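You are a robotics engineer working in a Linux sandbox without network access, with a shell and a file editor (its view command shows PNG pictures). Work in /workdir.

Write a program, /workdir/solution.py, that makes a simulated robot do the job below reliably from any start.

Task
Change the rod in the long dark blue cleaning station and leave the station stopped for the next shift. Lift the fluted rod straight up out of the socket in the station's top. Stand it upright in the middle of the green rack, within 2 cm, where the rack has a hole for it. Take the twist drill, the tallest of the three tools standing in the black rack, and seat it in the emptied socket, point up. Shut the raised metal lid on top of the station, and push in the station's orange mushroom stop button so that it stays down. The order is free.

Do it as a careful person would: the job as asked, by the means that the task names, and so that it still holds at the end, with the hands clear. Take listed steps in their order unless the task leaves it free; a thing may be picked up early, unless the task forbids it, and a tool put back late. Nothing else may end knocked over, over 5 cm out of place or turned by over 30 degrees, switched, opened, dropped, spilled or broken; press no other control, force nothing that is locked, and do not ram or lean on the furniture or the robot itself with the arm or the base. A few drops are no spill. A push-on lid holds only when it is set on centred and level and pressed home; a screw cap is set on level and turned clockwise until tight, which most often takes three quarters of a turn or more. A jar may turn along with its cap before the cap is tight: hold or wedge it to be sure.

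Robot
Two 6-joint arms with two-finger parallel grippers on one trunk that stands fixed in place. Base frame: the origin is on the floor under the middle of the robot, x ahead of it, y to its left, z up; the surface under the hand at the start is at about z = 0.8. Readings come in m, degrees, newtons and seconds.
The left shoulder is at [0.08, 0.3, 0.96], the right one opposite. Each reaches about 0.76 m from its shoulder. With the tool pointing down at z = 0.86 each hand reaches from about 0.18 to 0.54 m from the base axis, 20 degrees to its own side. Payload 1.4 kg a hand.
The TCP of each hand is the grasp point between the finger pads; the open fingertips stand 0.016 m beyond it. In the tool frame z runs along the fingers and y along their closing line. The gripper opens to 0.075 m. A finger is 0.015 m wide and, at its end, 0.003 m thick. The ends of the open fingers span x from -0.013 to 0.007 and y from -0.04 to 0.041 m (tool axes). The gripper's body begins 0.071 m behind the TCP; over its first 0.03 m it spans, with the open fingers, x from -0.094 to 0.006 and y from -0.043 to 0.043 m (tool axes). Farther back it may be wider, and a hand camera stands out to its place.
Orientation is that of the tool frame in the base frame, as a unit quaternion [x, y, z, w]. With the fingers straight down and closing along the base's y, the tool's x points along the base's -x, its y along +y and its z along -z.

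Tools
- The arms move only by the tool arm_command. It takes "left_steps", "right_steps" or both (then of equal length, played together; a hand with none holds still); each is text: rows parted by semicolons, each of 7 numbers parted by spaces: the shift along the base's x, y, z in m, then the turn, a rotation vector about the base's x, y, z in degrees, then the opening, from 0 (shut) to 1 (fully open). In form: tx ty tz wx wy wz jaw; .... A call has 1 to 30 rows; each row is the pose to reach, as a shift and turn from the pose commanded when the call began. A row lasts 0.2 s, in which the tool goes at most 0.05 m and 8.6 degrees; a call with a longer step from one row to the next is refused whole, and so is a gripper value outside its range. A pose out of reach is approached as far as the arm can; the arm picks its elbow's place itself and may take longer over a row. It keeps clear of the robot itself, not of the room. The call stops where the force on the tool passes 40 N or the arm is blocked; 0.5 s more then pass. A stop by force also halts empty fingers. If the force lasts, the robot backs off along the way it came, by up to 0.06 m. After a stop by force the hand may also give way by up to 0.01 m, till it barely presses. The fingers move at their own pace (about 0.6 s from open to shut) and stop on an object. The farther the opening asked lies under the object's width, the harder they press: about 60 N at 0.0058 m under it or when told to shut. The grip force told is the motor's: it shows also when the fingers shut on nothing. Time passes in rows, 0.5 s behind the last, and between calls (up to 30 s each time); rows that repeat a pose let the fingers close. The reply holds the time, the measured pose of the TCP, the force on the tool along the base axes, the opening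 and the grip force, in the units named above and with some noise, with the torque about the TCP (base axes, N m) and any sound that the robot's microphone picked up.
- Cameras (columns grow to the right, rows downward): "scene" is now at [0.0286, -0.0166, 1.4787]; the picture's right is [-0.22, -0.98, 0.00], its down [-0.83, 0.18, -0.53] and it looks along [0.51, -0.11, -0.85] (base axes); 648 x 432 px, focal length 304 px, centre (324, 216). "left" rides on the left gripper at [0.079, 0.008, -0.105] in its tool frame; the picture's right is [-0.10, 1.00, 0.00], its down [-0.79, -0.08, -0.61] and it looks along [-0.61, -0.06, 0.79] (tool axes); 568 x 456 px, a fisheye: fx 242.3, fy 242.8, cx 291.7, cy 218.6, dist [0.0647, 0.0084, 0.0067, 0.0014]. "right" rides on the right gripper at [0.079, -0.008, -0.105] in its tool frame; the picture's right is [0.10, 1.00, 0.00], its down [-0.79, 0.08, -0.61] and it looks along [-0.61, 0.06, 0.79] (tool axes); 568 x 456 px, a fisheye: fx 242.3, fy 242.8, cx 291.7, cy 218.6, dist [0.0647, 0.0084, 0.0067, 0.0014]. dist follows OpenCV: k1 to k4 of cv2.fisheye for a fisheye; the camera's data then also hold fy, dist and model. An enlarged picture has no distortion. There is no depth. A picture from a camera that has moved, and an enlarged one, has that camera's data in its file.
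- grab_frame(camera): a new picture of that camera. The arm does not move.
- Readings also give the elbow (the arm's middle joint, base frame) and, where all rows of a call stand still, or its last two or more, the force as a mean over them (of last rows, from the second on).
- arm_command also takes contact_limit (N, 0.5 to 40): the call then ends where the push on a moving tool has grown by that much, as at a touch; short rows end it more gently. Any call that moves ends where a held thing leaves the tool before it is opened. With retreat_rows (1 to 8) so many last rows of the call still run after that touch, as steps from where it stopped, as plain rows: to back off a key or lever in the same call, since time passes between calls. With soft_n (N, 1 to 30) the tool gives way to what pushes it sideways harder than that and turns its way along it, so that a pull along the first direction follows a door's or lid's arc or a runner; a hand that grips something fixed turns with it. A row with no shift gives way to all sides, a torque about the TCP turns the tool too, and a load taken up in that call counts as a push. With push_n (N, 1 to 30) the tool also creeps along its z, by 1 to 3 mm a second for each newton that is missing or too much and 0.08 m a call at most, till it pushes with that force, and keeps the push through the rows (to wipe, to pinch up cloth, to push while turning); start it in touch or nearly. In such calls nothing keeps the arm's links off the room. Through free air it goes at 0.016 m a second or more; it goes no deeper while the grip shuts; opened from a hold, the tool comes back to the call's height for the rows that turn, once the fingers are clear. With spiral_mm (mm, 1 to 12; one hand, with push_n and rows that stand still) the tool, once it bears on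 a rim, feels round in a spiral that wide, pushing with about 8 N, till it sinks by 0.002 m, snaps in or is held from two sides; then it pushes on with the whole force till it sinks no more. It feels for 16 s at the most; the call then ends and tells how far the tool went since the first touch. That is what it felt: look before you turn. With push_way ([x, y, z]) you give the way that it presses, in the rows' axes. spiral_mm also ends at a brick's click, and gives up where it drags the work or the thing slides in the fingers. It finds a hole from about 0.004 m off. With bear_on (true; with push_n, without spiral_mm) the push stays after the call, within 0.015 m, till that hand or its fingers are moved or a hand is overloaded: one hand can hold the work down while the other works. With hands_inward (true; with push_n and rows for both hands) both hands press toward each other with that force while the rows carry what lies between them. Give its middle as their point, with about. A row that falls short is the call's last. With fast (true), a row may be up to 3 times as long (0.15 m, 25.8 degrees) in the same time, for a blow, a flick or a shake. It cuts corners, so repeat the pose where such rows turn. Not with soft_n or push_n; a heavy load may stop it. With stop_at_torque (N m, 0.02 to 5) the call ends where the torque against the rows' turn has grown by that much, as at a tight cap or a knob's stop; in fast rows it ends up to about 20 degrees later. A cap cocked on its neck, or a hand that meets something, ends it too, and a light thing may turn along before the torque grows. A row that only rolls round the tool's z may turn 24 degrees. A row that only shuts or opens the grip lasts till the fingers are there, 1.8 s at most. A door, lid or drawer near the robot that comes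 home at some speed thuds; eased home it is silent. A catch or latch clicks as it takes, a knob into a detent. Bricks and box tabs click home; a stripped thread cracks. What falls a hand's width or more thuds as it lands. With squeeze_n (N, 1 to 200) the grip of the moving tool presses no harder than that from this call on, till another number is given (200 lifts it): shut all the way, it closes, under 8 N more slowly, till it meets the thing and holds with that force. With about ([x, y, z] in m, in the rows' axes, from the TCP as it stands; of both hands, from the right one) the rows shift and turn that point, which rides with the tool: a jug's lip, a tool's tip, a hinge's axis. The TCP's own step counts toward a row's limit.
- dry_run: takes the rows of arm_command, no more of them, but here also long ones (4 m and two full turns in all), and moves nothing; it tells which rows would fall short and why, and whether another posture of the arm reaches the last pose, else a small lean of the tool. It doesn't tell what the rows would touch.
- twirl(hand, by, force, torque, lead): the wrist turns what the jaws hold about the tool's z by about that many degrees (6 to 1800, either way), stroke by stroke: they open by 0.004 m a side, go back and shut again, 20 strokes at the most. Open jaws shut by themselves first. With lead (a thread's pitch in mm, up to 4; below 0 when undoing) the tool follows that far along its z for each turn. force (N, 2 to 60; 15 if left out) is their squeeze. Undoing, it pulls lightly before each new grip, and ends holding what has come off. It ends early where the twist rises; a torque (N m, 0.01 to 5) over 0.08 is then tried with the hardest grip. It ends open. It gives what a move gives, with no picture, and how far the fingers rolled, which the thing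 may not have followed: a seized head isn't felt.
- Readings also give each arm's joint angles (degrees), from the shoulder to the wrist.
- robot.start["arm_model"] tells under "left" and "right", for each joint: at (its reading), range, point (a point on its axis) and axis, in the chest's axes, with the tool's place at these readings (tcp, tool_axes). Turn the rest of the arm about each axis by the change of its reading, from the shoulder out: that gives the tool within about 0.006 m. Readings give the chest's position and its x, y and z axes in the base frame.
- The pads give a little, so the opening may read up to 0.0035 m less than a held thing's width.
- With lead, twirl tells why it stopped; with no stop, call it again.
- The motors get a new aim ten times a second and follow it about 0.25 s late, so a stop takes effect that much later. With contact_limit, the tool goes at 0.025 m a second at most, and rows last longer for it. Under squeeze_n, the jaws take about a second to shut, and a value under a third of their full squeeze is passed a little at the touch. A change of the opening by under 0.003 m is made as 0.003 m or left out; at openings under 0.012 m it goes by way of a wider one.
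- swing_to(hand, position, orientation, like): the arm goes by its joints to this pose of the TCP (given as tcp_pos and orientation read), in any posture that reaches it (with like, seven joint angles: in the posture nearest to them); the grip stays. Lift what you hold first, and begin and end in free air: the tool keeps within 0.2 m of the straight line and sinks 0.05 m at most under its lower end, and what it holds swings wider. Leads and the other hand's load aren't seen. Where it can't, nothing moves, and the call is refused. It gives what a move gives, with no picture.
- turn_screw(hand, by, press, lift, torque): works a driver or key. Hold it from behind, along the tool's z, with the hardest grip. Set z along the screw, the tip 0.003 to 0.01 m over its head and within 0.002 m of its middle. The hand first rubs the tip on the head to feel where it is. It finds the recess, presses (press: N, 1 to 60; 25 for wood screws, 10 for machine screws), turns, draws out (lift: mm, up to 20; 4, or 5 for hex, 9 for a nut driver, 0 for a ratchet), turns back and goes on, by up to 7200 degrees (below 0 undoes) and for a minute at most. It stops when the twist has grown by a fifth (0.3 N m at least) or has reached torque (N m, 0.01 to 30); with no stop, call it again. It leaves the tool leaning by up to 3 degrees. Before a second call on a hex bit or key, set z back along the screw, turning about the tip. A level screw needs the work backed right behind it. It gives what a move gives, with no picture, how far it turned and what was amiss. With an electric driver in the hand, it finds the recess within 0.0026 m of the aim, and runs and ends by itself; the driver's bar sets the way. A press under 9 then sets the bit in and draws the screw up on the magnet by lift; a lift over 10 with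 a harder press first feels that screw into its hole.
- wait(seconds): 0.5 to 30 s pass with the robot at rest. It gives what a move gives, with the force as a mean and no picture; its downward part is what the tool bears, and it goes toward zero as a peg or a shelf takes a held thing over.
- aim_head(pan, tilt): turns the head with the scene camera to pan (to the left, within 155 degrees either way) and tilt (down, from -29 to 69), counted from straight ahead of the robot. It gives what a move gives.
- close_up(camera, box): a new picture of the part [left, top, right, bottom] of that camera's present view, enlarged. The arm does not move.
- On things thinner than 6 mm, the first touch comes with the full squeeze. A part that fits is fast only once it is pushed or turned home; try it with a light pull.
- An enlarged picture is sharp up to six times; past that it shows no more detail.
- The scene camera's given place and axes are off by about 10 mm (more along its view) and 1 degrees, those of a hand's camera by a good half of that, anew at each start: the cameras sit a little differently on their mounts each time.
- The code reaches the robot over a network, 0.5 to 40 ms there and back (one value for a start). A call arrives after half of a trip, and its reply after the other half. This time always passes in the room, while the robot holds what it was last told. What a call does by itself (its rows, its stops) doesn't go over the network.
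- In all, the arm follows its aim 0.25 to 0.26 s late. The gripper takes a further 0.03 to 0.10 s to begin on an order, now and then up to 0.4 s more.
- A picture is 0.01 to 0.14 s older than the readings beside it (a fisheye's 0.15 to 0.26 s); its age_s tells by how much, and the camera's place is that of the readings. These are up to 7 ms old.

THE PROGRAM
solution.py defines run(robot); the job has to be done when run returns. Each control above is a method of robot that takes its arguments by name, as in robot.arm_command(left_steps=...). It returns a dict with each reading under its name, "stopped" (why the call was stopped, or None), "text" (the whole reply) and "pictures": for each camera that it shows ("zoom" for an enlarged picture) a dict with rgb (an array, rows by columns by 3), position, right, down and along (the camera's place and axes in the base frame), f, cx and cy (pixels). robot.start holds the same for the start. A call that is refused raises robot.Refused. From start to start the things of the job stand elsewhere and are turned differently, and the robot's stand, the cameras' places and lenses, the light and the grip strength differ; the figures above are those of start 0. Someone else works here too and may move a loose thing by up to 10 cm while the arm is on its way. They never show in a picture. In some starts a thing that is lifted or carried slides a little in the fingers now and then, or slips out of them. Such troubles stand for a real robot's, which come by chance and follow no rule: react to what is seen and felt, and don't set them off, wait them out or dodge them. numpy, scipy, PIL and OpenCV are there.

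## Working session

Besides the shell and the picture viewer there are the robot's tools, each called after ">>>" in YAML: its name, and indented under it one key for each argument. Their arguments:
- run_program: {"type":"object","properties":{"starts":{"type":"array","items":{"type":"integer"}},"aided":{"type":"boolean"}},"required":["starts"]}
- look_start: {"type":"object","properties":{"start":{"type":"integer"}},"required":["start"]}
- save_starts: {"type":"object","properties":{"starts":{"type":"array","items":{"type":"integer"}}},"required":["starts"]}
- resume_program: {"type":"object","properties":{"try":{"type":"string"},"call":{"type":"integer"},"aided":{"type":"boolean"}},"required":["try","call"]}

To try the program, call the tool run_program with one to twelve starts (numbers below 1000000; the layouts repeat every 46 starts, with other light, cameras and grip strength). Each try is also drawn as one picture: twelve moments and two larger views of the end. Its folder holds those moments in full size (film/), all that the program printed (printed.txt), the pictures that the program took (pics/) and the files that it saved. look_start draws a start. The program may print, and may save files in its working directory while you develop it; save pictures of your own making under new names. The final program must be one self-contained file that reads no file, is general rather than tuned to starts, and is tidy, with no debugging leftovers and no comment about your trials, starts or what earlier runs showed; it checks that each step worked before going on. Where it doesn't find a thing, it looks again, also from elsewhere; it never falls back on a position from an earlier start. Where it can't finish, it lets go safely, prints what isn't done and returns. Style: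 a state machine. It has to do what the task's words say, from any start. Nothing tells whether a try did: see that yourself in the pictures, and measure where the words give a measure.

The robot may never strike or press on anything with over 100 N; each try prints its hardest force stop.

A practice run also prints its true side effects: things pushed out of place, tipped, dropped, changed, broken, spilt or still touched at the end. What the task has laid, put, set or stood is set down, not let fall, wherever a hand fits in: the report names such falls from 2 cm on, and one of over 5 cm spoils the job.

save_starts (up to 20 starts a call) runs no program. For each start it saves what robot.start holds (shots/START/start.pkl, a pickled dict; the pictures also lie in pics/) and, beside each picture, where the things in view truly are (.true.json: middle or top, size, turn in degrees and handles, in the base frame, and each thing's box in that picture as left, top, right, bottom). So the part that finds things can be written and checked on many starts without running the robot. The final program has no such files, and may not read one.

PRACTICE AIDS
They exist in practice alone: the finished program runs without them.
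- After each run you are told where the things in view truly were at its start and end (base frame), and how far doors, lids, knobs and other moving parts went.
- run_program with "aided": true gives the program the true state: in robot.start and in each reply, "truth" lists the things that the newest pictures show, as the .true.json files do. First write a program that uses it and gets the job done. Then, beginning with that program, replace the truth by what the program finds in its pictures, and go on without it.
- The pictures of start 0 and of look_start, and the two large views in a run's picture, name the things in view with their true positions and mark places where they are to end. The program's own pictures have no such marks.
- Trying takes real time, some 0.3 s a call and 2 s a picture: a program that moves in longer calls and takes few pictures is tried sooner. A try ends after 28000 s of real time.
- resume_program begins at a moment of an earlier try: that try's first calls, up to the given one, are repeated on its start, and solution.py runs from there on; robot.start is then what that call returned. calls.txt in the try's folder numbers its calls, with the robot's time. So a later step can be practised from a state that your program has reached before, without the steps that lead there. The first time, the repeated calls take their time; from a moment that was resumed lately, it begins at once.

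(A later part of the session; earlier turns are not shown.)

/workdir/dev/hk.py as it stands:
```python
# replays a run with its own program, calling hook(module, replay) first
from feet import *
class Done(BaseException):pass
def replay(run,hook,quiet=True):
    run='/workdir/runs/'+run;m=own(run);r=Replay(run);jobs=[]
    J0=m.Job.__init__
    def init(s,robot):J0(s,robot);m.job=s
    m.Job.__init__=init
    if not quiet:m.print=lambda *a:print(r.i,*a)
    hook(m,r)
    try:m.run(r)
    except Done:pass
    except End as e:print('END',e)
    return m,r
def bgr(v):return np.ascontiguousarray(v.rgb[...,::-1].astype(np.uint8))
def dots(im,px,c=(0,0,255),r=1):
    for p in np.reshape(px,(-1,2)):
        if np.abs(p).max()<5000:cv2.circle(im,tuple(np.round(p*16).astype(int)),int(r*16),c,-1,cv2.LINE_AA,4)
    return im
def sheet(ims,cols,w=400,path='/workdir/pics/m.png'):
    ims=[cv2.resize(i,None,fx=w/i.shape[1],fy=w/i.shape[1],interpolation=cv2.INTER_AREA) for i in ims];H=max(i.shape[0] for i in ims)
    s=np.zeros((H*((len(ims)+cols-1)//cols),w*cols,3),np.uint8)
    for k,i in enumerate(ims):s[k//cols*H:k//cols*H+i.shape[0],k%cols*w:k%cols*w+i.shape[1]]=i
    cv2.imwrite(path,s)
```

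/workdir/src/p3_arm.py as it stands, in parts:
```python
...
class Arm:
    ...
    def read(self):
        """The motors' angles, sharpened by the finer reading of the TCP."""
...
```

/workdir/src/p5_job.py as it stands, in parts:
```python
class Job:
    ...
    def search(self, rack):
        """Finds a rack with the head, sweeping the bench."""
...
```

```bash
cd /workdir; awk '$1>=88 && $1<=172' runs/036_start42/dbg.txt | cut -c1-150; cat dev/t3.py; cd dev; python3 t3.py 036_start204 38 46
```

```text
88 DBG state set_piece
91 DBG holes [15 14 14 16 16  3 16 14  7] [0.8 0.9 0.7]
91 DBG sighted green rack [1. 4. 0.]
92 DBG put 9.7 35
98 DBG foot 1.0 0.95 [1.0011 1.0011]
98 DBG foot 0.16 0.0 [0.1251 0.1356]
98 DBG foot 0.0 0.21 [1.0011 1.0011]
98 DBG slid [(np.float64(2.83), [3.4, 1.7, -0.2])]
100 DBG holes [16 15 16 16 16 14 16 16  8] [-3.9 -2.3  0.9]
101 DBG foot 0.3 0.51 [0.9316 0.5309]
101 DBG foot 0.59 -0.07 [0. 0.]
101 DBG foot 0.0 0.52 [0.9917 0.5309]
101 DBG slid [(np.float64(1.49), [1.2, 0.1, -1.2])]
102 DBG put 10.3 40
108 DBG foot 0.78 0.7 [1.0015 0.7238]
108 DBG foot 0.0 0.07 [0.5652 0.3768]
108 DBG foot 0.1 0.53 [1.0015 0.8627]
108 DBG slid [(np.float64(2.3), [1.0, 0.3, 0.8])]
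110 DBG holes [16 15 16 16 16 16 15 16  8] [-0.1 -0.5 -0.8]
111 DBG foot 1.0 0.86 [1.0001 1.0001]
111 DBG foot 0.0 0.48 [0.7452 0.6961]
111 DBG foot 0.07 0.51 [1.0001 0.902 ]
111 DBG slid [(np.float64(2.76), [-3.4, -0.5, 1.0])]
113 DBG holes [16 15 15 16 11 14 15 16  8] [-0.3  0.1  0. ]
114 DBG foot 1.0 0.99 [0.9486 1.0005]
114 DBG foot 0.6 0.0 [0.3038 0.2816]
114 DBG slid [(np.float64(2.95), [-0.2, 0.4, -0.1])]
114 DBG seek [-2.2  2. ] 8.8 [ 2.6 -0.3]
116 DBG holes [16 14 12 16 11 14 15 16  8] [ 0.4 -0.1  0.3]
116 DBG seek [ 0.5 -0.7] 3.6 [ 1.6 -0. ]
118 DBG holes [16 13 12 15  9 14 16 16  8] [-0.4 -0.1 -0.3]
118 DBG down [-0.  -1.9 -0.6]
120 DBG holes [16 13 13 16  9 14 16 16  8] [-0.7  0.5 -0.2]
120 DBG down [ 0.6 -2.  -0.3]
122 DBG holes [16 12 13 16  9 15 16 16  8] [-0.3 -0.1 -0.5]
122 DBG down [ 1.  -1.9 -0.2]
124 DBG holes [16 13 12 16  9 14 16 16  8] [-0.1 -0.4  0.2]
124 DBG down [ 5.7 -1.4 -1.1]
127 DBG holes [16 15 15 16 14 15 16 16  8] [1.1 0.4 0.7]
128 DBG foot 0.96 0.93 [0.9502 0.9947]
128 DBG foot 0.54 -0.04 [0.2524 0.2078]
128 DBG slid [(np.float64(2.71), [-4.8, -0.0, 0.9])]
128 DBG seek [-4.6  1.2] 9.7 [5.4 0.3]
130 DBG holes [16 13 12 16 13 14 16 16  8] [-1.3 -1.2 -0.9]
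130 DBG seek [ 0.1 -0.5] 7.1 [2.4 0.4]
132 DBG holes [15 13 12 15  7 12 16 16  8] [0.9 0.9 0.4]
132 DBG down [ 0.9 -1.4  0.4]
134 DBG holes [15 13 12 15  7 12 16 16  8] [-0.6  0.3  0.1]
134 DBG down [ 0.8 -1.3 -0. ]
136 DBG holes [14 12 11 15  7 11 16 15  8] [-0.1 -0.5 -0.4]
136 DBG down [ 4.6 -0.9 -0.2]
139 DBG holes [16 14 12 15 14 13 16 16  8] [0.7 0.1 0.8]
140 DBG foot 0.98 1.0 [1.0001 0.9857]
140 DBG foot 0.68 -0.01 [0.1799 0.1223]
140 DBG slid [(np.float64(2.85), [-3.8, -0.0, 0.3])]
140 DBG seek [-4.1  1.7] 9.7 [4.9 0.3]
142 DBG holes [14 12 10 15  9 12 16 14  6] [ 0.  -0.1  0.1]
142 DBG seek [ 0.1 -1.3] 3.8 [2.7 0.1]
144 DBG holes [13 12 11 15 10 11 15 14  8] [ 0.2  0.1 -0.3]
144 DBG seek [ 0.3 -0.2] 5.2 [2.  0.1]
146 DBG holes [13 11 10 16  7 11 15 15  8] [-0.2 -0.4 -0. ]
146 DBG down [-0.9 -0.7  0. ]
148 DBG holes [12 10 11 16  8  8 15 14  8] [-0.9  0.3  0.1]
148 DBG down [ 0.6 -1.4 -0.1]
150 DBG holes [12 10  9 16  9  8 16 14  8] [-0.5 -0.3 -0.5]
150 DBG down [ 2.5 -1.7  0.1]
153 DBG holes [13 11 10 14 10 12 16 14  6] [0.9 0.3 0.7]
154 DBG foot 1.0 0.38 [0.9155 0.5   ]
154 DBG foot 0.62 0.0 [0.1761 0.162 ]
154 DBG slid [(np.float64(2.06), [-1.2, 0.2, 0.0])]
154 DBG seek [-1.4 -0.1] 7.5 [2.2 0.2]
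156 DBG holes [12 11 10 16  8  9 15 15  8] [-0.1 -0.2  0.1]
156 DBG seek [-0.2  0.2] 4.5 [1.3 0. ]
158 DBG holes [11  8  7 16  8  7 16 14  8] [ 0.1  0.2 -0.1]
158 DBG down [ 0.8  0.7 -0.4]
160 DBG holes [ 9  7  6 15  8  7 16 12  7] [ 0.3 -0.1  0.1]
160 DBG down [ 0.4  0.1 -5.6]
161 DBG seat [ 0.6  0.3 -8.2]
162 DBG seat [  0.9   1.1 -13.2]
163 DBG seat [  1.1   1.2 -18.4]
164 DBG seat [  1.1   1.  -22.5]
165 DBG seat [  1.    1.  -25.3]
166 DBG pushed [  0.9   2.  -26.5]
170 DBG state find_piece
from hk import *
import walk as W
run,a,b=sys.argv[1],int(sys.argv[2]),int(sys.argv[3]);h=sys.argv[4] if len(sys.argv)>4 else 'left'
st,log=load('/workdir/runs/'+run)
for i in range(a,b):
    name,args,rep=log[i][:3]
    if name in('arm_command','swing_to') and isinstance(rep,dict):
        rows=args.get(h+'_steps','').split(';')
        print(i+1,len(rows),np.round(rep[h+'_tcp_pos'],4),'F',rep[h+'_ft_force'],'q',np.array(rep[h+'_joint angles'])[[0,1,3,4,5,6]],'last',np.round([float(x) for x in rows[-1].split()],3)[:6] if rows[-1] else '',(rep['stopped'] or '')[:70])
    else:print(i+1,name)
39 1 [-0.0234  0.6046  0.9929] F [0.1, -1.6, -1.0] q [-105.2   10.    89.9   70.2   90.1   -0.3] last  
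40 1 [-0.0234  0.6046  0.9929] F [0.9, -2.3, 0.0] q [-105.2   10.    89.9   70.2   90.1   -0.3] last  
41 1 [-0.0234  0.6046  0.9929] F [0.8, -1.9, -0.6] q [-105.2   10.    89.9   70.2   90.1   -0.3] last  
42 1 [-0.0232  0.6047  0.993 ] F [0.2, -0.5, 0.3] q [-105.2   10.    89.9   70.2   90.1   -0.3] last  stopped in row 3 (right hand): the force on the tool passed its limit 
43 1 [-0.0232  0.6047  0.993 ] F [-0.9, -0.3, 0.4] q [-105.2   10.    89.9   70.2   90.1   -0.3] last  
44 1 [-0.0232  0.6047  0.993 ] F [-0.5, -1.0, 0.4] q [-105.2   10.    89.9   70.2   90.1   -0.3] last  
45 close_up
46 1 [-0.0232  0.6047  0.993 ] F [0.1, -0.7, -0.7] q [-105.2   10.    89.9   70.2   90.1   -0.3] last  
```

```bash
cd /workdir/dev; cat an24.py; cat > an30.py <<'E'
import glob,re,collections,numpy as np,sys
cnt=collections.Counter();rows=[]
for d in sorted(glob.glob('/workdir/runs/0*')):
    n=int(d.split('/')[-1][:3])
    if n<int(sys.argv[1]):continue
    try:L=open(d+'/dbg.txt').read().splitlines()
    except:continue
    part=None;att=[];last=None
    for l in L:
        if 'state choose_rod' in l:part='rod'
        if 'state choose_drill' in l:part='drill'
        if 'DBG state' in l:
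            if att:
                cnt[part,len(att)]+=1
                if len(att)>2:print(d.split('/')[-1],part,len(att),' | '.join(a for a in att))
            att=[];last=None
        m=re.search(r'DBG (seek|down) \[(.*?)\]',l)
        if m:
            v=[float(x) for x in m.group(2).split()]
            if m.group(1)=='down' and last=='seek':att.append('%.1f %.1f'%(v[0],v[1]))
            last=m.group(1)
print(sorted(cnt.items()))
E
python3 an30.py 26
```

```text
import glob,re,sys,numpy as np
num=lambda s:[float(x) for x in re.findall(r'-?\d+\.?\d*',s)]
for f in sum([sorted(glob.glob('/workdir/runs/'+p+'/dbg.txt')) for p in sys.argv[1:]],[]):
    out=[];cur=None;last=''
    for l in open(f):
        if 'DBG put ' in l and cur is None:cur=[]
        if cur is None:continue
        if 'DBG round' in l:kind='S'
        if 'DBG holes' in l:kind='R'
        if 'DBG down' in l:
            v=num(l.split('down')[1])
            if last=='seek':cur.append([v])
            else:cur[-1].append(v)
            last='down'
        if 'DBG seek' in l:last='seek'
        if 'DBG seat' in l or 'DBG state' in l:
            if cur:out.append(kind+' '+' | '.join('%.1f,%.1f'%tuple(a[0][:2])+('>%.1f'%a[-1][0] if len(a)>1 else '')+'(%d)'%len(a) for a in cur)+(' IN' if 'seat' in l else ' FAIL'))
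            cur=None
    print(f.split('/')[-2][1:].replace('start',''),' ;; '.join(out))
026_start19 drill 4 -1.2 -0.2 | 0.3 1.9 | -0.9 0.5 | -0.2 0.5
026_start23 drill 6 6.5 -0.1 | 3.9 0.2 | -1.2 0.4 | 1.2 0.3 | 4.1 -0.2 | -0.8 0.5
027_start16 drill 5 3.4 0.6 | 1.8 0.6 | -2.2 -0.5 | 1.6 1.3 | 0.7 0.5
027_start17 drill 6 -0.1 0.1 | 0.4 0.4 | -1.7 -0.3 | 3.3 0.1 | -0.2 0.7 | 0.1 0.7
027_start23 drill 6 2.4 1.5 | -0.4 0.8 | -0.5 0.4 | -0.4 0.2 | 0.5 0.7 | -0.1 -0.2
028_start16 rod 3 2.6 1.5 | 1.1 1.0 | -1.1 0.1
028_start16 drill 4 0.5 1.8 | 0.4 1.0 | -0.5 0.6 | 0.1 0.2
028_start23 rod 6 7.4 5.2 | 8.5 4.9 | 1.8 4.4 | 9.5 4.3 | 3.6 1.5 | -26.9 -9.5
031_start30 rod 6 0.1 0.6 | 0.3 0.5 | -0.4 1.1 | 1.2 0.4 | 2.3 1.1 | -1.8 -0.7
031_start33 drill 3 1.1 1.7 | 1.5 0.4 | -0.9 -0.3
033_start37 drill 8 -0.3 -1.1 | 0.4 0.9 | -0.8 1.0 | 0.5 -0.4 | -2.1 -0.1 | 5.0 0.1 | -1.0 0.6 | 1.2 -1.2
033_start39 rod 3 0.7 2.2 | 0.2 0.8 | -1.6 0.8
033_start42 rod 3 -0.2 -1.3 | 0.3 -1.0 | -0.4 0.4
034_start25 drill 3 -0.7 1.0 | 0.5 -0.4 | -0.3 -0.0
034_start75 drill 4 0.3 -0.8 | -0.1 1.8 | 2.6 0.7 | 0.4 0.2
035_start204 rod 3 0.4 1.4 | -0.3 -2.0 | -1.3 -0.4
035_start207 drill 3 -0.0 1.0 | -0.0 2.1 | -1.2 0.3
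035_start210 drill 3 0.3 0.5 | -0.3 0.4 | -0.8 0.0
036_start42 rod 4 -0.0 -1.9 | 0.9 -1.4 | -0.9 -0.7 | 0.8 0.7
[(('drill', 1), 43), (('drill', 2), 17), (('drill', 3), 4), (('drill', 4), 3), (('drill', 5), 1), (('drill', 6), 3), (('drill', 8), 1), (('rod', 1), 54), (('rod', 2), 4), (('rod', 3), 4), (('rod', 4), 1), (('rod', 6), 2)]
```

>>> run_program:
  starts: [212,213,214,215,216,217,218,219,220,221,222,223]
  aided: true

```text
start 212: the program ran to its end; ended at 268 s after 203 calls; force stops 0; side effects: none; picture: runs/037_start212/film.png
truly, at the start (base frame, m): fluted ball-nose rod middle [0.742, 0.461, 0.906], turned 0.0 degrees; finished rod rack middle [0.303, 0.499, 0.817], turned 22.0 degrees; carbide drill middle [0.406, 0.281, 0.852], turned 141.0 degrees; station rod socket top [0.742, 0.461, 0.856], turned 0.0 degrees; demagnetiser lid middle [0.764, 0.41, 0.946], turned to 105.0 degrees (shut 0.0, open 105.0); station emergency stop middle [0.696, 0.063, 0.899], slid to 0.0 (shut 0.0, open 0.006); tube cap middle [0.5, -0.465, 0.901], turned 0.0 degrees; packing tube middle [0.5, -0.465, 0.85], turned 0.0 degrees; short end mill middle [0.353, 0.478, 0.844], turned 22.0 degrees; tube cap middle [0.55, -0.465, 0.901], turned 0.0 degrees; tube stand middle [0.55, -0.465, 0.82], turned 0.0 degrees; tube cap middle [0.6, -0.465, 0.901], turned 0.0 degrees; packing tube middle [0.6, -0.465, 0.85], turned 0.0 degrees; gauge lifting lever middle [0.675, -0.36, 0.876], slid to -0.0 (shut 0.0, open 0.022); green rod tray middle [0.491, 0.62, 0.808], turned 0.0 degrees; thick end mill middle [0.491, 0.748, 0.81], turned -90.0 degrees
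truly, at the end (base frame, m): fluted ball-nose rod middle [0.303, 0.499, 0.858], turned -4.0 degrees; finished rod rack middle [0.303, 0.499, 0.817], turned 22.0 degrees; carbide drill middle [0.742, 0.461, 0.901], turned 114.0 degrees; station rod socket top [0.742, 0.461, 0.856], turned 0.0 degrees; demagnetiser lid middle [0.764, 0.327, 0.874], turned to -0.0 degrees (shut 0.0, open 105.0); station emergency stop middle [0.696, 0.063, 0.893], slid to 0.006 (shut 0.0, open 0.006); short end mill middle [0.352, 0.478, 0.844], turned 22.0 degrees
truly, parts that move: demagnetiser lid turns from 0 (shut) to 105 (open) degrees: 105 at the start, -0 to 105 on the way, -0 at the end; station emergency stop slides from 0 (shut) to 6 (open) mm: 0 at the start, 0 to 6 on the way, 6 at the end; gauge lifting lever slides from 0 (shut) to 22 (open) mm: -0 at the start, -0 to -0 on the way, -0 at the end; station power selector turns from 0 (shut) to 60 (open) degrees: 60 at the start, 60 to 60 on the way, 60 at the end; stop button slides from 0 (shut) to 4 (open) mm: -0 at the start, -0 to -0 on the way, -0 at the end; blow button slides from 0 (shut) to 4 (open) mm: -0 at the start, -0 to -0 on the way, -0 at the end; reset button slides from 0 (shut) to 4 (open) mm: -0 at the start, -0 to -0 on the way, -0 at the end; demag button slides from 0 (shut) to 4 (open) mm: -0 at the start, -0 to -0 on the way, -0 at the end

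start 213: the program ran to its end; ended at 499 s after 496 calls; force stops 0; side effects: task rod tipped; task rod on the floor; picture: runs/037_start213/film.png
truly, at the start (base frame, m): fluted ball-nose rod middle [0.792, 0.311, 0.906], turned 0.0 degrees; finished rod rack middle [0.285, 0.329, 0.817], turned 85.0 degrees; carbide drill middle [0.336, 0.131, 0.852], turned 141.0 degrees; station rod socket top [0.792, 0.311, 0.856], turned 0.0 degrees; demagnetiser lid middle [0.814, 0.26, 0.946], turned to 105.0 degrees (shut 0.0, open 105.0); station emergency stop middle [0.746, -0.087, 0.899], slid to 0.0 (shut 0.0, open 0.006); short end mill middle [0.326, 0.364, 0.844], turned 85.0 degrees; short end mill middle [0.298, 0.169, 0.844], turned 47.0 degrees; short end mill middle [0.374, 0.131, 0.844], turned -125.0 degrees; incoming rod rack middle [0.336, 0.15, 0.817], turned 0.0 degrees; green rod tray middle [0.421, 0.47, 0.808], turned 0.0 degrees; carbide rod blank middle [0.585, -0.108, 0.809], turned -90.0 degrees; thick end mill middle [0.421, 0.598, 0.81], turned -90.0 degrees; grey rod tray middle [0.585, -0.07, 0.808], turned 0.0 degrees; red rod tray middle [0.421, 0.61, 0.808], turned 0.0 degrees; tube cap middle [0.55, -0.615, 0.901], turned 0.0 degrees
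truly, at the end (base frame, m): finished rod rack middle [0.285, 0.329, 0.817], turned 85.0 degrees; carbide drill middle [0.336, 0.131, 0.852], turned 141.0 degrees; station rod socket top [0.792, 0.311, 0.856], turned 0.0 degrees; demagnetiser lid middle [0.814, 0.177, 0.874], turned to -0.0 degrees (shut 0.0, open 105.0); station emergency stop middle [0.746, -0.087, 0.893], slid to 0.006 (shut 0.0, open 0.006); short end mill middle [0.326, 0.364, 0.844], turned 85.0 degrees
truly, parts that move: demagnetiser lid turns from 0 (shut) to 105 (open) degrees: 105 at the start, -0 to 105 on the way, -0 at the end; station emergency stop slides from 0 (shut) to 6 (open) mm: 0 at the start, 0 to 6 on the way, 6 at the end; gauge lifting lever slides from 0 (shut) to 22 (open) mm: -0 at the start, -0 to -0 on the way, -0 at the end; station power selector turns from 0 (shut) to 60 (open) degrees: 60 at the start, 60 to 60 on the way, 60 at the end; blow button slides from 0 (shut) to 4 (open) mm: -0 at the start, -0 to -0 on the way, -0 at the end; stop button slides from 0 (shut) to 4 (open) mm: -0 at the start, -0 to -0 on the way, -0 at the end; demag button slides from 0 (shut) to 4 (open) mm: -0 at the start, -0 to -0 on the way, -0 at the end; reset button slides from 0 (shut) to 4 (open) mm: -0 at the start, -0 to -0 on the way, -0 at the end
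press_button: the stop button did not stay down
set_piece: the left arm was stopped: stopped in row 27 (left hand): the held thing left the tool; the commanded pose is now the measured one
seek_piece: the rod was not found on the bench
seek_piece: the rod was not found on the bench
seek_piece: the rod was not found on the bench
seek_piece: the rod was not found on the bench
seek_piece: the rod was not found on the bench
seek_piece: the rod was not found on the bench
seek_piece: the rod was not found on the bench
seek_piece: the rod was not found on the bench
seek_piece: the rod was not found on the bench
seek_piece: the rod was not found on the bench
seek_piece: the rod was not found on the bench
seek_piece: the rod was not found on the bench
seek_piece: the rod was not found on the bench
seek_piece: the rod was not found on the bench
seek_piece: the rod was not found on the bench
seek_piece: the rod was not found on the bench
Not done: the rod is not in the green rack.
Not done: the drill is not in the socket.

start 214: the program ran to its end; ended at 304 s after 214 calls; force stops 0; side effects: none; picture: runs/037_start214/film.png
truly, at the start (base frame, m): fluted ball-nose rod middle [0.742, 0.261, 0.906], turned 0.0 degrees; finished rod rack middle [0.378, 0.275, 0.817], turned -14.0 degrees; carbide drill middle [0.32, 0.081, 0.852], turned 141.0 degrees; station rod socket top [0.742, 0.261, 0.856], turned 0.0 degrees; demagnetiser lid middle [0.764, 0.21, 0.946], turned to 105.0 degrees (shut 0.0, open 105.0); station emergency stop middle [0.696, -0.137, 0.899], slid to 0.0 (shut 0.0, open 0.006); short end mill middle [0.406, 0.229, 0.844], turned -14.0 degrees; green rod tray middle [0.405, 0.42, 0.808], turned 0.0 degrees; carbide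 rod blank middle [0.535, -0.158, 0.809], turned -90.0 degrees; short end mill middle [0.282, 0.119, 0.844], turned 47.0 degrees; incoming rod rack middle [0.32, 0.1, 0.817], turned 0.0 degrees; short end mill middle [0.358, 0.081, 0.844], turned -125.0 degrees; grey rod tray middle [0.535, -0.12, 0.808], turned 0.0 degrees; thick end mill middle [0.405, 0.548, 0.81], turned -90.0 degrees; red rod tray middle [0.405, 0.56, 0.808], turned 0.0 degrees; tube cap middle [0.5, -0.665, 0.901], turned 0.0 degrees
truly, at the end (base frame, m): fluted ball-nose rod middle [0.378, 0.275, 0.858], turned -29.0 degrees; finished rod rack middle [0.378, 0.275, 0.817], turned -14.0 degrees; carbide drill middle [0.743, 0.261, 0.901], turned 103.0 degrees; station rod socket top [0.742, 0.261, 0.856], turned 0.0 degrees; demagnetiser lid middle [0.764, 0.127, 0.874], turned to -0.0 degrees (shut 0.0, open 105.0); station emergency stop middle [0.696, -0.137, 0.893], slid to 0.006 (shut 0.0, open 0.006)
truly, parts that move: demagnetiser lid turns from 0 (shut) to 105 (open) degrees: 105 at the start, -0 to 105 on the way, -0 at the end; station emergency stop slides from 0 (shut) to 6 (open) mm: 0 at the start, 0 to 6 on the way, 6 at the end; gauge lifting lever slides from 0 (shut) to 22 (open) mm: -0 at the start, -0 to -0 on the way, -0 at the end; station power selector turns from 0 (shut) to 60 (open) degrees: 60 at the start, 60 to 60 on the way, 60 at the end; blow button slides from 0 (shut) to 4 (open) mm: -0 at the start, -0 to -0 on the way, -0 at the end; stop button slides from 0 (shut) to 4 (open) mm: -0 at the start, -0 to -0 on the way, -0 at the end; demag button slides from 0 (shut) to 4 (open) mm: -0 at the start, -0 to -0 on the way, -0 at the end; reset button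 slides from 0 (shut) to 4 (open) mm: -0 at the start, -0 to -0 on the way, -0 at the end

start 215: the program ran to its end; ended at 293 s after 204 calls; force stops 0; side effects: none; picture: runs/037_start215/film.png
truly, at the start (base frame, m): fluted ball-nose rod middle [0.742, 0.061, 0.906], turned 0.0 degrees; finished rod rack middle [0.35, 0.069, 0.817], turned -72.0 degrees; carbide drill middle [0.278, -0.119, 0.852], turned 141.0 degrees; station rod socket top [0.742, 0.061, 0.856], turned 0.0 degrees; demagnetiser lid middle [0.764, 0.01, 0.946], turned to 105.0 degrees (shut 0.0, open 105.0); station emergency stop middle [0.696, -0.337, 0.899], slid to 0.0 (shut 0.0, open 0.006); thick end mill middle [0.363, 0.348, 0.81], turned -90.0 degrees; red rod tray middle [0.363, 0.36, 0.808], turned 0.0 degrees; green rod tray middle [0.363, 0.22, 0.808], turned 0.0 degrees; grey rod tray middle [0.535, -0.32, 0.808], turned 0.0 degrees; carbide rod blank middle [0.535, -0.358, 0.809], turned -90.0 degrees; short end mill middle [0.316, -0.119, 0.844], turned -125.0 degrees; incoming rod rack middle [0.278, -0.1, 0.817], turned 0.0 degrees; short end mill middle [0.24, -0.081, 0.844], turned 47.0 degrees; short end mill middle [0.326, 0.021, 0.844], turned -72.0 degrees
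truly, at the end (base frame, m): fluted ball-nose rod middle [0.349, 0.069, 0.858], turned -20.0 degrees; finished rod rack middle [0.35, 0.069, 0.817], turned -72.0 degrees; carbide drill middle [0.742, 0.061, 0.901], turned -169.0 degrees; station rod socket top [0.742, 0.061, 0.856], turned 0.0 degrees; demagnetiser lid middle [0.764, -0.073, 0.874], turned to -0.0 degrees (shut 0.0, open 105.0); station emergency stop middle [0.696, -0.337, 0.893], slid to 0.006 (shut 0.0, open 0.006)
truly, parts that move: demagnetiser lid turns from 0 (shut) to 105 (open) degrees: 105 at the start, -0 to 105 on the way, -0 at the end; station emergency stop slides from 0 (shut) to 6 (open) mm: 0 at the start, 0 to 6 on the way, 6 at the end; station power selector turns from 0 (shut) to 60 (open) degrees: 60 at the start, 60 to 60 on the way, 60 at the end; gauge lifting lever slides from 0 (shut) to 22 (open) mm: -0 at the start, -0 to -0 on the way, -0 at the end; blow button slides from 0 (shut) to 4 (open) mm: -0 at the start, -0 to -0 on the way, -0 at the end; stop button slides from 0 (shut) to 4 (open) mm: -0 at the start, -0 to -0 on the way, -0 at the end; demag button slides from 0 (shut) to 4 (open) mm: -0 at the start, -0 to -0 on the way, -0 at the end; reset button slides from 0 (shut) to 4 (open) mm: -0 at the start, -0 to -0 on the way, -0 at the end

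start 216: the program ran to its end; ended at 292 s after 211 calls; force stops 1, the hardest at 40 N; side effects: none; picture: runs/037_start216/film.png
truly, at the start (base frame, m): fluted ball-nose rod middle [0.742, 0.311, 0.906], turned 0.0 degrees; finished rod rack middle [0.406, 0.41, 0.817], turned 172.0 degrees; carbide drill middle [0.45, 0.208, 0.852], turned 141.0 degrees; station rod socket top [0.742, 0.311, 0.856], turned 0.0 degrees; demagnetiser lid middle [0.764, 0.26, 0.946], turned to 105.0 degrees (shut 0.0, open 105.0); station emergency stop middle [0.696, -0.087, 0.899], slid to 0.0 (shut 0.0, open 0.006); short end mill middle [0.412, 0.246, 0.844], turned 47.0 degrees; incoming rod rack middle [0.45, 0.227, 0.817], turned 0.0 degrees; short end mill middle [0.488, 0.208, 0.844], turned -125.0 degrees; short end mill middle [0.374, 0.453, 0.844], turned 172.0 degrees; carbide rod blank middle [0.535, -0.108, 0.809], turned -90.0 degrees; grey rod tray middle [0.535, -0.07, 0.808], turned 0.0 degrees; green rod tray middle [0.535, 0.547, 0.808], turned 0.0 degrees; tube cap middle [0.5, -0.615, 0.901], turned 0.0 degrees; packing tube middle [0.5, -0.615, 0.85], turned 0.0 degrees; gauge lifting lever middle [0.675, -0.51, 0.876], slid to -0.0 (shut 0.0, open 0.022)
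truly, at the end (base frame, m): fluted ball-nose rod middle [0.405, 0.41, 0.858], turned 17.0 degrees; finished rod rack middle [0.406, 0.41, 0.817], turned 172.0 degrees; carbide drill middle [0.742, 0.311, 0.901], turned 85.0 degrees; station rod socket top [0.742, 0.311, 0.856], turned 0.0 degrees; demagnetiser lid middle [0.764, 0.177, 0.874], turned to -0.0 degrees (shut 0.0, open 105.0); station emergency stop middle [0.696, -0.087, 0.893], slid to 0.006 (shut 0.0, open 0.006); short end mill middle [0.374, 0.453, 0.844], turned 172.0 degrees
truly, parts that move: demagnetiser lid turns from 0 (shut) to 105 (open) degrees: 105 at the start, -0 to 105 on the way, -0 at the end; station emergency stop slides from 0 (shut) to 6 (open) mm: 0 at the start, 0 to 6 on the way, 6 at the end; gauge lifting lever slides from 0 (shut) to 22 (open) mm: -0 at the start, -0 to -0 on the way, -0 at the end; blow button slides from 0 (shut) to 4 (open) mm: -0 at the start, -0 to -0 on the way, -0 at the end; stop button slides from 0 (shut) to 4 (open) mm: -0 at the start, -0 to -0 on the way, -0 at the end; demag button slides from 0 (shut) to 4 (open) mm: -0 at the start, -0 to -0 on the way, -0 at the end; station power selector turns from 0 (shut) to 60 (open) degrees: 60 at the start, 60 to 60 on the way, 60 at the end; reset button slides from 0 (shut) to 4 (open) mm: -0 at the start, -0 to -0 on the way, -0 at the end

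start 217: the program ran to its end; ended at 1242 s after 662 calls; force stops 0; side effects: none; picture: runs/037_start217/film.png
truly, at the start (base frame, m): fluted ball-nose rod middle [0.742, 0.311, 0.906], turned 0.0 degrees; finished rod rack middle [0.342, 0.294, 0.817], turned -50.0 degrees; carbide drill middle [0.45, 0.085, 0.852], turned 141.0 degrees; station rod socket top [0.742, 0.311, 0.856], turned 0.0 degrees; demagnetiser lid middle [0.764, 0.26, 0.946], turned to 105.0 degrees (shut 0.0, open 105.0); station emergency stop middle [0.696, -0.087, 0.899], slid to 0.0 (shut 0.0, open 0.006); short end mill middle [0.337, 0.24, 0.844], turned -50.0 degrees; short end mill middle [0.412, 0.123, 0.844], turned 47.0 degrees; green rod tray middle [0.535, 0.424, 0.808], turned 0.0 degrees; incoming rod rack middle [0.45, 0.104, 0.817], turned 0.0 degrees; short end mill middle [0.488, 0.085, 0.844], turned -125.0 degrees; carbide rod blank middle [0.535, -0.108, 0.809], turned -90.0 degrees; grey rod tray middle [0.535, -0.07, 0.808], turned 0.0 degrees; thick end mill middle [0.535, 0.552, 0.81], turned -90.0 degrees; red rod tray middle [0.535, 0.564, 0.808], turned 0.0 degrees; tube cap middle [0.5, -0.615, 0.901], turned 0.0 degrees
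truly, at the end (base frame, m): fluted ball-nose rod middle [0.341, 0.294, 0.858], turned -36.0 degrees; finished rod rack middle [0.342, 0.294, 0.817], turned -50.0 degrees; carbide drill middle [0.387, 0.367, 0.805], turned -122.0 degrees; station rod socket top [0.742, 0.311, 0.856], turned 0.0 degrees; demagnetiser lid middle [0.764, 0.177, 0.874], turned to -0.0 degrees (shut 0.0, open 105.0); station emergency stop middle [0.696, -0.087, 0.893], slid to 0.006 (shut 0.0, open 0.006)
truly, parts that move: demagnetiser lid turns from 0 (shut) to 105 (open) degrees: 105 at the start, -0 to 105 on the way, -0 at the end; station emergency stop slides from 0 (shut) to 6 (open) mm: 0 at the start, 0 to 6 on the way, 6 at the end; gauge lifting lever slides from 0 (shut) to 22 (open) mm: -0 at the start, -0 to -0 on the way, -0 at the end; blow button slides from 0 (shut) to 4 (open) mm: -0 at the start, -0 to -0 on the way, -0 at the end; stop button slides from 0 (shut) to 4 (open) mm: -0 at the start, -0 to -0 on the way, -0 at the end; demag button slides from 0 (shut) to 4 (open) mm: -0 at the start, -0 to -0 on the way, -0 at the end; reset button slides from 0 (shut) to 4 (open) mm: -0 at the start, -0 to -0 on the way, -0 at the end; station power selector turns from 0 (shut) to 60 (open) degrees: 60 at the start, 60 to 60 on the way, 60 at the end
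set_piece: the left arm was stopped: stopped in row 26 (left hand): the held thing left the tool; the commanded pose is now the measured one
fetch_piece: the fingers missed the drill
fetch_piece: the fingers missed the drill
fetch_piece: the fingers missed the drill
fetch_piece: the fingers missed the drill
fetch_piece: the fingers missed the drill
fetch_piece: the fingers missed the drill
fetch_piece: the fingers missed the drill
fetch_piece: the fingers missed the drill
fetch_piece: the fingers missed the drill
fetch_piece: the fingers missed the drill
fetch_piece: the fingers missed the drill
fetch_piece: the fingers missed the drill
fetch_piece: the fingers missed the drill
fetch_piece: the fingers missed the drill
fetch_piece: the fingers missed the drill
fetch_piece: the fingers missed the drill
Not done: the drill is not in the socket.

start 218: the program ran to its end; ended at 282 s after 197 calls; force stops 1, the hardest at 40 N; side effects: none; picture: runs/037_start218/film.png
truly, at the start (base frame, m): fluted ball-nose rod middle [0.742, 0.161, 0.906], turned 0.0 degrees; finished rod rack middle [0.394, 0.175, 0.817], turned -80.0 degrees; carbide drill middle [0.408, -0.019, 0.852], turned 141.0 degrees; station rod socket top [0.742, 0.161, 0.856], turned 0.0 degrees; demagnetiser lid middle [0.764, 0.11, 0.946], turned to 105.0 degrees (shut 0.0, open 105.0); station emergency stop middle [0.696, -0.237, 0.899], slid to 0.0 (shut 0.0, open 0.006); green rod tray middle [0.493, 0.32, 0.808], turned 0.0 degrees; carbide rod blank middle [0.535, -0.258, 0.809], turned -90.0 degrees; short end mill middle [0.363, 0.131, 0.844], turned -80.0 degrees; grey rod tray middle [0.535, -0.22, 0.808], turned 0.0 degrees; thick end mill middle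 [0.493, 0.448, 0.81], turned -90.0 degrees; red rod tray middle [0.493, 0.46, 0.808], turned 0.0 degrees; short end mill middle [0.37, 0.019, 0.844], turned 47.0 degrees; short end mill middle [0.446, -0.019, 0.844], turned -125.0 degrees; incoming rod rack middle [0.408, 0.0, 0.817], turned 0.0 degrees
truly, at the end (base frame, m): fluted ball-nose rod middle [0.394, 0.176, 0.858], turned -8.0 degrees; finished rod rack middle [0.394, 0.175, 0.817], turned -80.0 degrees; carbide drill middle [0.742, 0.161, 0.901], turned 94.0 degrees; station rod socket top [0.742, 0.161, 0.856], turned 0.0 degrees; demagnetiser lid middle [0.764, 0.027, 0.874], turned to -0.0 degrees (shut 0.0, open 105.0); station emergency stop middle [0.696, -0.237, 0.893], slid to 0.006 (shut 0.0, open 0.006)
truly, parts that move: demagnetiser lid turns from 0 (shut) to 105 (open) degrees: 105 at the start, -0 to 105 on the way, -0 at the end; station emergency stop slides from 0 (shut) to 6 (open) mm: 0 at the start, 0 to 6 on the way, 6 at the end; station power selector turns from 0 (shut) to 60 (open) degrees: 60 at the start, 60 to 60 on the way, 60 at the end; gauge lifting lever slides from 0 (shut) to 22 (open) mm: -0 at the start, -0 to -0 on the way, -0 at the end; blow button slides from 0 (shut) to 4 (open) mm: -0 at the start, -0 to -0 on the way, -0 at the end; stop button slides from 0 (shut) to 4 (open) mm: -0 at the start, -0 to -0 on the way, -0 at the end; demag button slides from 0 (shut) to 4 (open) mm: -0 at the start, -0 to -0 on the way, -0 at the end; reset button slides from 0 (shut) to 4 (open) mm: -0 at the start, -0 to -0 on the way, -0 at the end

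start 219: the program ran to its end; ended at 306 s after 216 calls; force stops 0; side effects: none; picture: runs/037_start219/film.png
truly, at the start (base frame, m): fluted ball-nose rod middle [0.742, 0.061, 0.906], turned 0.0 degrees; finished rod rack middle [0.308, 0.159, 0.817], turned -128.0 degrees; carbide drill middle [0.45, -0.074, 0.852], turned 141.0 degrees; station rod socket top [0.742, 0.061, 0.856], turned 0.0 degrees; demagnetiser lid middle [0.764, 0.01, 0.946], turned to 105.0 degrees (shut 0.0, open 105.0); station emergency stop middle [0.696, -0.337, 0.899], slid to 0.0 (shut 0.0, open 0.006); grey rod tray middle [0.535, -0.32, 0.808], turned 0.0 degrees; green rod tray middle [0.535, 0.265, 0.808], turned 0.0 degrees; carbide rod blank middle [0.535, -0.358, 0.809], turned -90.0 degrees; thick end mill middle [0.535, 0.393, 0.81], turned -90.0 degrees; red rod tray middle [0.535, 0.405, 0.808], turned 0.0 degrees; short end mill middle [0.255, 0.153, 0.844], turned -128.0 degrees; short end mill middle [0.488, -0.074, 0.844], turned -125.0 degrees; incoming rod rack middle [0.45, -0.055, 0.817], turned 0.0 degrees; short end mill middle [0.412, -0.036, 0.844], turned 47.0 degrees
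truly, at the end (base frame, m): fluted ball-nose rod middle [0.308, 0.159, 0.858], turned -57.0 degrees; finished rod rack middle [0.308, 0.159, 0.817], turned -128.0 degrees; carbide drill middle [0.742, 0.061, 0.901], turned -168.0 degrees; station rod socket top [0.742, 0.061, 0.856], turned 0.0 degrees; demagnetiser lid middle [0.764, -0.073, 0.874], turned to -0.0 degrees (shut 0.0, open 105.0); station emergency stop middle [0.696, -0.337, 0.893], slid to 0.006 (shut 0.0, open 0.006)
truly, parts that move: demagnetiser lid turns from 0 (shut) to 105 (open) degrees: 105 at the start, -0 to 105 on the way, -0 at the end; station emergency stop slides from 0 (shut) to 6 (open) mm: 0 at the start, 0 to 6 on the way, 6 at the end; station power selector turns from 0 (shut) to 60 (open) degrees: 60 at the start, 60 to 60 on the way, 60 at the end; gauge lifting lever slides from 0 (shut) to 22 (open) mm: -0 at the start, -0 to -0 on the way, -0 at the end; blow button slides from 0 (shut) to 4 (open) mm: -0 at the start, -0 to -0 on the way, -0 at the end; stop button slides from 0 (shut) to 4 (open) mm: -0 at the start, -0 to -0 on the way, -0 at the end; demag button slides from 0 (shut) to 4 (open) mm: -0 at the start, -0 to -0 on the way, -0 at the end; reset button slides from 0 (shut) to 4 (open) mm: -0 at the start, -0 to -0 on the way, -0 at the end

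start 220: the program ran to its end; ended at 383 s after 279 calls; force stops 0; side effects: none; picture: runs/037_start220/film.png
truly, at the start (base frame, m): fluted ball-nose rod middle [0.742, 0.061, 0.906], turned 0.0 degrees; finished rod rack middle [0.338, 0.073, 0.817], turned -173.0 degrees; carbide drill middle [0.316, -0.119, 0.852], turned 141.0 degrees; station rod socket top [0.742, 0.061, 0.856], turned 0.0 degrees; demagnetiser lid middle [0.764, 0.01, 0.946], turned to 105.0 degrees (shut 0.0, open 105.0); station emergency stop middle [0.696, -0.337, 0.899], slid to 0.0 (shut 0.0, open 0.006); thick end mill middle [0.401, 0.348, 0.81], turned -90.0 degrees; red rod tray middle [0.401, 0.36, 0.808], turned 0.0 degrees; green rod tray middle [0.401, 0.22, 0.808], turned 0.0 degrees; grey rod tray middle [0.535, -0.32, 0.808], turned 0.0 degrees; carbide rod blank middle [0.535, -0.358, 0.809], turned -90.0 degrees; short end mill middle [0.354, -0.119, 0.844], turned -125.0 degrees; short end mill middle [0.296, 0.106, 0.844], turned -173.0 degrees; incoming rod rack middle [0.316, -0.1, 0.817], turned 0.0 degrees; short end mill middle [0.278, -0.081, 0.844], turned 47.0 degrees
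truly, at the end (base frame, m): fluted ball-nose rod middle [0.338, 0.073, 0.858], turned 2.0 degrees; finished rod rack middle [0.338, 0.073, 0.817], turned -173.0 degrees; carbide drill middle [0.743, 0.061, 0.901], turned -164.0 degrees; station rod socket top [0.742, 0.061, 0.856], turned 0.0 degrees; demagnetiser lid middle [0.764, -0.073, 0.874], turned to -0.0 degrees (shut 0.0, open 105.0); station emergency stop middle [0.696, -0.337, 0.893], slid to 0.006 (shut 0.0, open 0.006)
truly, parts that move: demagnetiser lid turns from 0 (shut) to 105 (open) degrees: 105 at the start, -0 to 105 on the way, -0 at the end; station emergency stop slides from 0 (shut) to 6 (open) mm: 0 at the start, 0 to 6 on the way, 6 at the end; station power selector turns from 0 (shut) to 60 (open) degrees: 60 at the start, 60 to 60 on the way, 60 at the end; gauge lifting lever slides from 0 (shut) to 22 (open) mm: -0 at the start, -0 to -0 on the way, -0 at the end; blow button slides from 0 (shut) to 4 (open) mm: -0 at the start, -0 to -0 on the way, -0 at the end; stop button slides from 0 (shut) to 4 (open) mm: -0 at the start, -0 to -0 on the way, -0 at the end; demag button slides from 0 (shut) to 4 (open) mm: -0 at the start, -0 to -0 on the way, -0 at the end; reset button slides from 0 (shut) to 4 (open) mm: -0 at the start, -0 to -0 on the way, -0 at the end
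take_piece: the socket was lost from view
take_piece: the left arm was stopped: stopped in row 5 (left hand): the held thing left the tool; the commanded pose is now the measured one

start 221: the program ran to its end; ended at 307 s after 217 calls; force stops 1, the hardest at 40 N; side effects: none; picture: runs/037_start221/film.png
truly, at the start (base frame, m): fluted ball-nose rod middle [0.742, 0.061, 0.906], turned 0.0 degrees; finished rod rack middle [0.346, 0.17, 0.817], turned -96.0 degrees; carbide drill middle [0.45, -0.046, 0.852], turned 141.0 degrees; station rod socket top [0.742, 0.061, 0.856], turned 0.0 degrees; demagnetiser lid middle [0.764, 0.01, 0.946], turned to 105.0 degrees (shut 0.0, open 105.0); station emergency stop middle [0.696, -0.337, 0.899], slid to 0.0 (shut 0.0, open 0.006); green rod tray middle [0.535, 0.293, 0.808], turned 0.0 degrees; grey rod tray middle [0.535, -0.32, 0.808], turned 0.0 degrees; carbide rod blank middle [0.535, -0.358, 0.809], turned -90.0 degrees; short end mill middle [0.304, 0.136, 0.844], turned -96.0 degrees; thick end mill middle [0.535, 0.421, 0.81], turned -90.0 degrees; red rod tray middle [0.535, 0.433, 0.808], turned 0.0 degrees; short end mill middle [0.488, -0.046, 0.844], turned -125.0 degrees; incoming rod rack middle [0.45, -0.027, 0.817], turned 0.0 degrees; short end mill middle [0.412, -0.008, 0.844], turned 47.0 degrees; stop button middle [0.757, -0.311, 0.882], slid to -0.0 (shut 0.0, open 0.004)
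truly, at the end (base frame, m): fluted ball-nose rod middle [0.346, 0.17, 0.858], turned -39.0 degrees; finished rod rack middle [0.346, 0.17, 0.817], turned -96.0 degrees; carbide drill middle [0.743, 0.061, 0.901], turned 87.0 degrees; station rod socket top [0.742, 0.061, 0.856], turned 0.0 degrees; demagnetiser lid middle [0.764, -0.073, 0.874], turned to -0.0 degrees (shut 0.0, open 105.0); station emergency stop middle [0.696, -0.337, 0.893], slid to 0.006 (shut 0.0, open 0.006)
truly, parts that move: demagnetiser lid turns from 0 (shut) to 105 (open) degrees: 105 at the start, -0 to 105 on the way, -0 at the end; station emergency stop slides from 0 (shut) to 6 (open) mm: 0 at the start, 0 to 6 on the way, 6 at the end; stop button slides from 0 (shut) to 4 (open) mm: -0 at the start, -0 to -0 on the way, -0 at the end; blow button slides from 0 (shut) to 4 (open) mm: -0 at the start, -0 to -0 on the way, -0 at the end; reset button slides from 0 (shut) to 4 (open) mm: -0 at the start, -0 to -0 on the way, -0 at the end; demag button slides from 0 (shut) to 4 (open) mm: -0 at the start, -0 to -0 on the way, -0 at the end; station power selector turns from 0 (shut) to 60 (open) degrees: 60 at the start, 60 to 60 on the way, 60 at the end; gauge lifting lever slides from 0 (shut) to 22 (open) mm: -0 at the start, -0 to -0 on the way, -0 at the end

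start 222: the program ran to its end; ended at 328 s after 243 calls; force stops 0; side effects: none; picture: runs/037_start222/film.png
truly, at the start (base frame, m): fluted ball-nose rod middle [0.742, 0.061, 0.906], turned 0.0 degrees; finished rod rack middle [0.328, 0.173, 0.817], turned 35.0 degrees; carbide drill middle [0.418, -0.119, 0.852], turned 141.0 degrees; station rod socket top [0.742, 0.061, 0.856], turned 0.0 degrees; demagnetiser lid middle [0.764, 0.01, 0.946], turned to 105.0 degrees (shut 0.0, open 105.0); station emergency stop middle [0.696, -0.337, 0.899], slid to 0.0 (shut 0.0, open 0.006); thick end mill middle [0.503, 0.348, 0.81], turned -90.0 degrees; short end mill middle [0.381, 0.164, 0.844], turned 35.0 degrees; red rod tray middle [0.503, 0.36, 0.808], turned 0.0 degrees; green rod tray middle [0.503, 0.22, 0.808], turned 0.0 degrees; grey rod tray middle [0.535, -0.32, 0.808], turned 0.0 degrees; carbide rod blank middle [0.535, -0.358, 0.809], turned -90.0 degrees; short end mill middle [0.456, -0.119, 0.844], turned -125.0 degrees; incoming rod rack middle [0.418, -0.1, 0.817], turned 0.0 degrees; short end mill middle [0.38, -0.081, 0.844], turned 47.0 degrees
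truly, at the end (base frame, m): fluted ball-nose rod middle [0.327, 0.173, 0.858], turned 35.0 degrees; finished rod rack middle [0.328, 0.173, 0.817], turned 35.0 degrees; carbide drill middle [0.742, 0.061, 0.901], turned -167.0 degrees; station rod socket top [0.742, 0.061, 0.856], turned 0.0 degrees; demagnetiser lid middle [0.764, -0.073, 0.874], turned to -0.0 degrees (shut 0.0, open 105.0); station emergency stop middle [0.696, -0.337, 0.893], slid to 0.006 (shut 0.0, open 0.006)
truly, parts that move: demagnetiser lid turns from 0 (shut) to 105 (open) degrees: 105 at the start, -0 to 105 on the way, -0 at the end; station emergency stop slides from 0 (shut) to 6 (open) mm: 0 at the start, 0 to 6 on the way, 6 at the end; blow button slides from 0 (shut) to 4 (open) mm: -0 at the start, -0 to -0 on the way, -0 at the end; station power selector turns from 0 (shut) to 60 (open) degrees: 60 at the start, 60 to 60 on the way, 60 at the end; gauge lifting lever slides from 0 (shut) to 22 (open) mm: -0 at the start, -0 to -0 on the way, -0 at the end; stop button slides from 0 (shut) to 4 (open) mm: -0 at the start, -0 to -0 on the way, -0 at the end; demag button slides from 0 (shut) to 4 (open) mm: -0 at the start, -0 to -0 on the way, -0 at the end; reset button slides from 0 (shut) to 4 (open) mm: -0 at the start, -0 to -0 on the way, -0 at the end
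take_piece: the left arm cannot reach [ 0.378 -0.139  0.956]
take_piece: the left arm cannot reach [ 0.457 -0.068  0.956]

start 223: the program ran to its end; ended at 306 s after 219 calls; force stops 0; side effects: none; picture: runs/037_start223/film.png
truly, at the start (base frame, m): fluted ball-nose rod middle [0.742, 0.061, 0.906], turned 0.0 degrees; finished rod rack middle [0.35, 0.214, 0.817], turned 32.0 degrees; carbide drill middle [0.45, -0.074, 0.852], turned 141.0 degrees; station rod socket top [0.742, 0.061, 0.856], turned 0.0 degrees; demagnetiser lid middle [0.764, 0.01, 0.946], turned to 105.0 degrees (shut 0.0, open 105.0); station emergency stop middle [0.696, -0.337, 0.899], slid to 0.0 (shut 0.0, open 0.006); short end mill middle [0.402, 0.202, 0.844], turned 32.0 degrees; grey rod tray middle [0.535, -0.32, 0.808], turned 0.0 degrees; green rod tray middle [0.535, 0.265, 0.808], turned 0.0 degrees; carbide rod blank middle [0.535, -0.358, 0.809], turned -90.0 degrees; thick end mill middle [0.535, 0.393, 0.81], turned -90.0 degrees; red rod tray middle [0.535, 0.405, 0.808], turned 0.0 degrees; short end mill middle [0.488, -0.074, 0.844], turned -125.0 degrees; incoming rod rack middle [0.45, -0.055, 0.817], turned 0.0 degrees; short end mill middle [0.412, -0.036, 0.844], turned 47.0 degrees
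truly, at the end (base frame, m): fluted ball-nose rod middle [0.349, 0.214, 0.858], turned 32.0 degrees; finished rod rack middle [0.35, 0.214, 0.817], turned 32.0 degrees; carbide drill middle [0.742, 0.061, 0.901], turned 94.0 degrees; station rod socket top [0.742, 0.061, 0.856], turned 0.0 degrees; demagnetiser lid middle [0.764, -0.073, 0.874], turned to -0.0 degrees (shut 0.0, open 105.0); station emergency stop middle [0.696, -0.337, 0.893], slid to 0.006 (shut 0.0, open 0.006)
truly, parts that move: demagnetiser lid turns from 0 (shut) to 105 (open) degrees: 105 at the start, -0 to 105 on the way, -0 at the end; station emergency stop slides from 0 (shut) to 6 (open) mm: 0 at the start, 0 to 6 on the way, 6 at the end; station power selector turns from 0 (shut) to 60 (open) degrees: 60 at the start, 60 to 60 on the way, 60 at the end; gauge lifting lever slides from 0 (shut) to 22 (open) mm: -0 at the start, -0 to -0 on the way, -0 at the end; blow button slides from 0 (shut) to 4 (open) mm: -0 at the start, -0 to -0 on the way, -0 at the end; stop button slides from 0 (shut) to 4 (open) mm: -0 at the start, -0 to -0 on the way, -0 at the end; demag button slides from 0 (shut) to 4 (open) mm: -0 at the start, -0 to -0 on the way, -0 at the end; reset button slides from 0 (shut) to 4 (open) mm: -0 at the start, -0 to -0 on the way, -0 at the end
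take_piece: the left arm cannot reach [ 0.478 -0.03   0.955]
```

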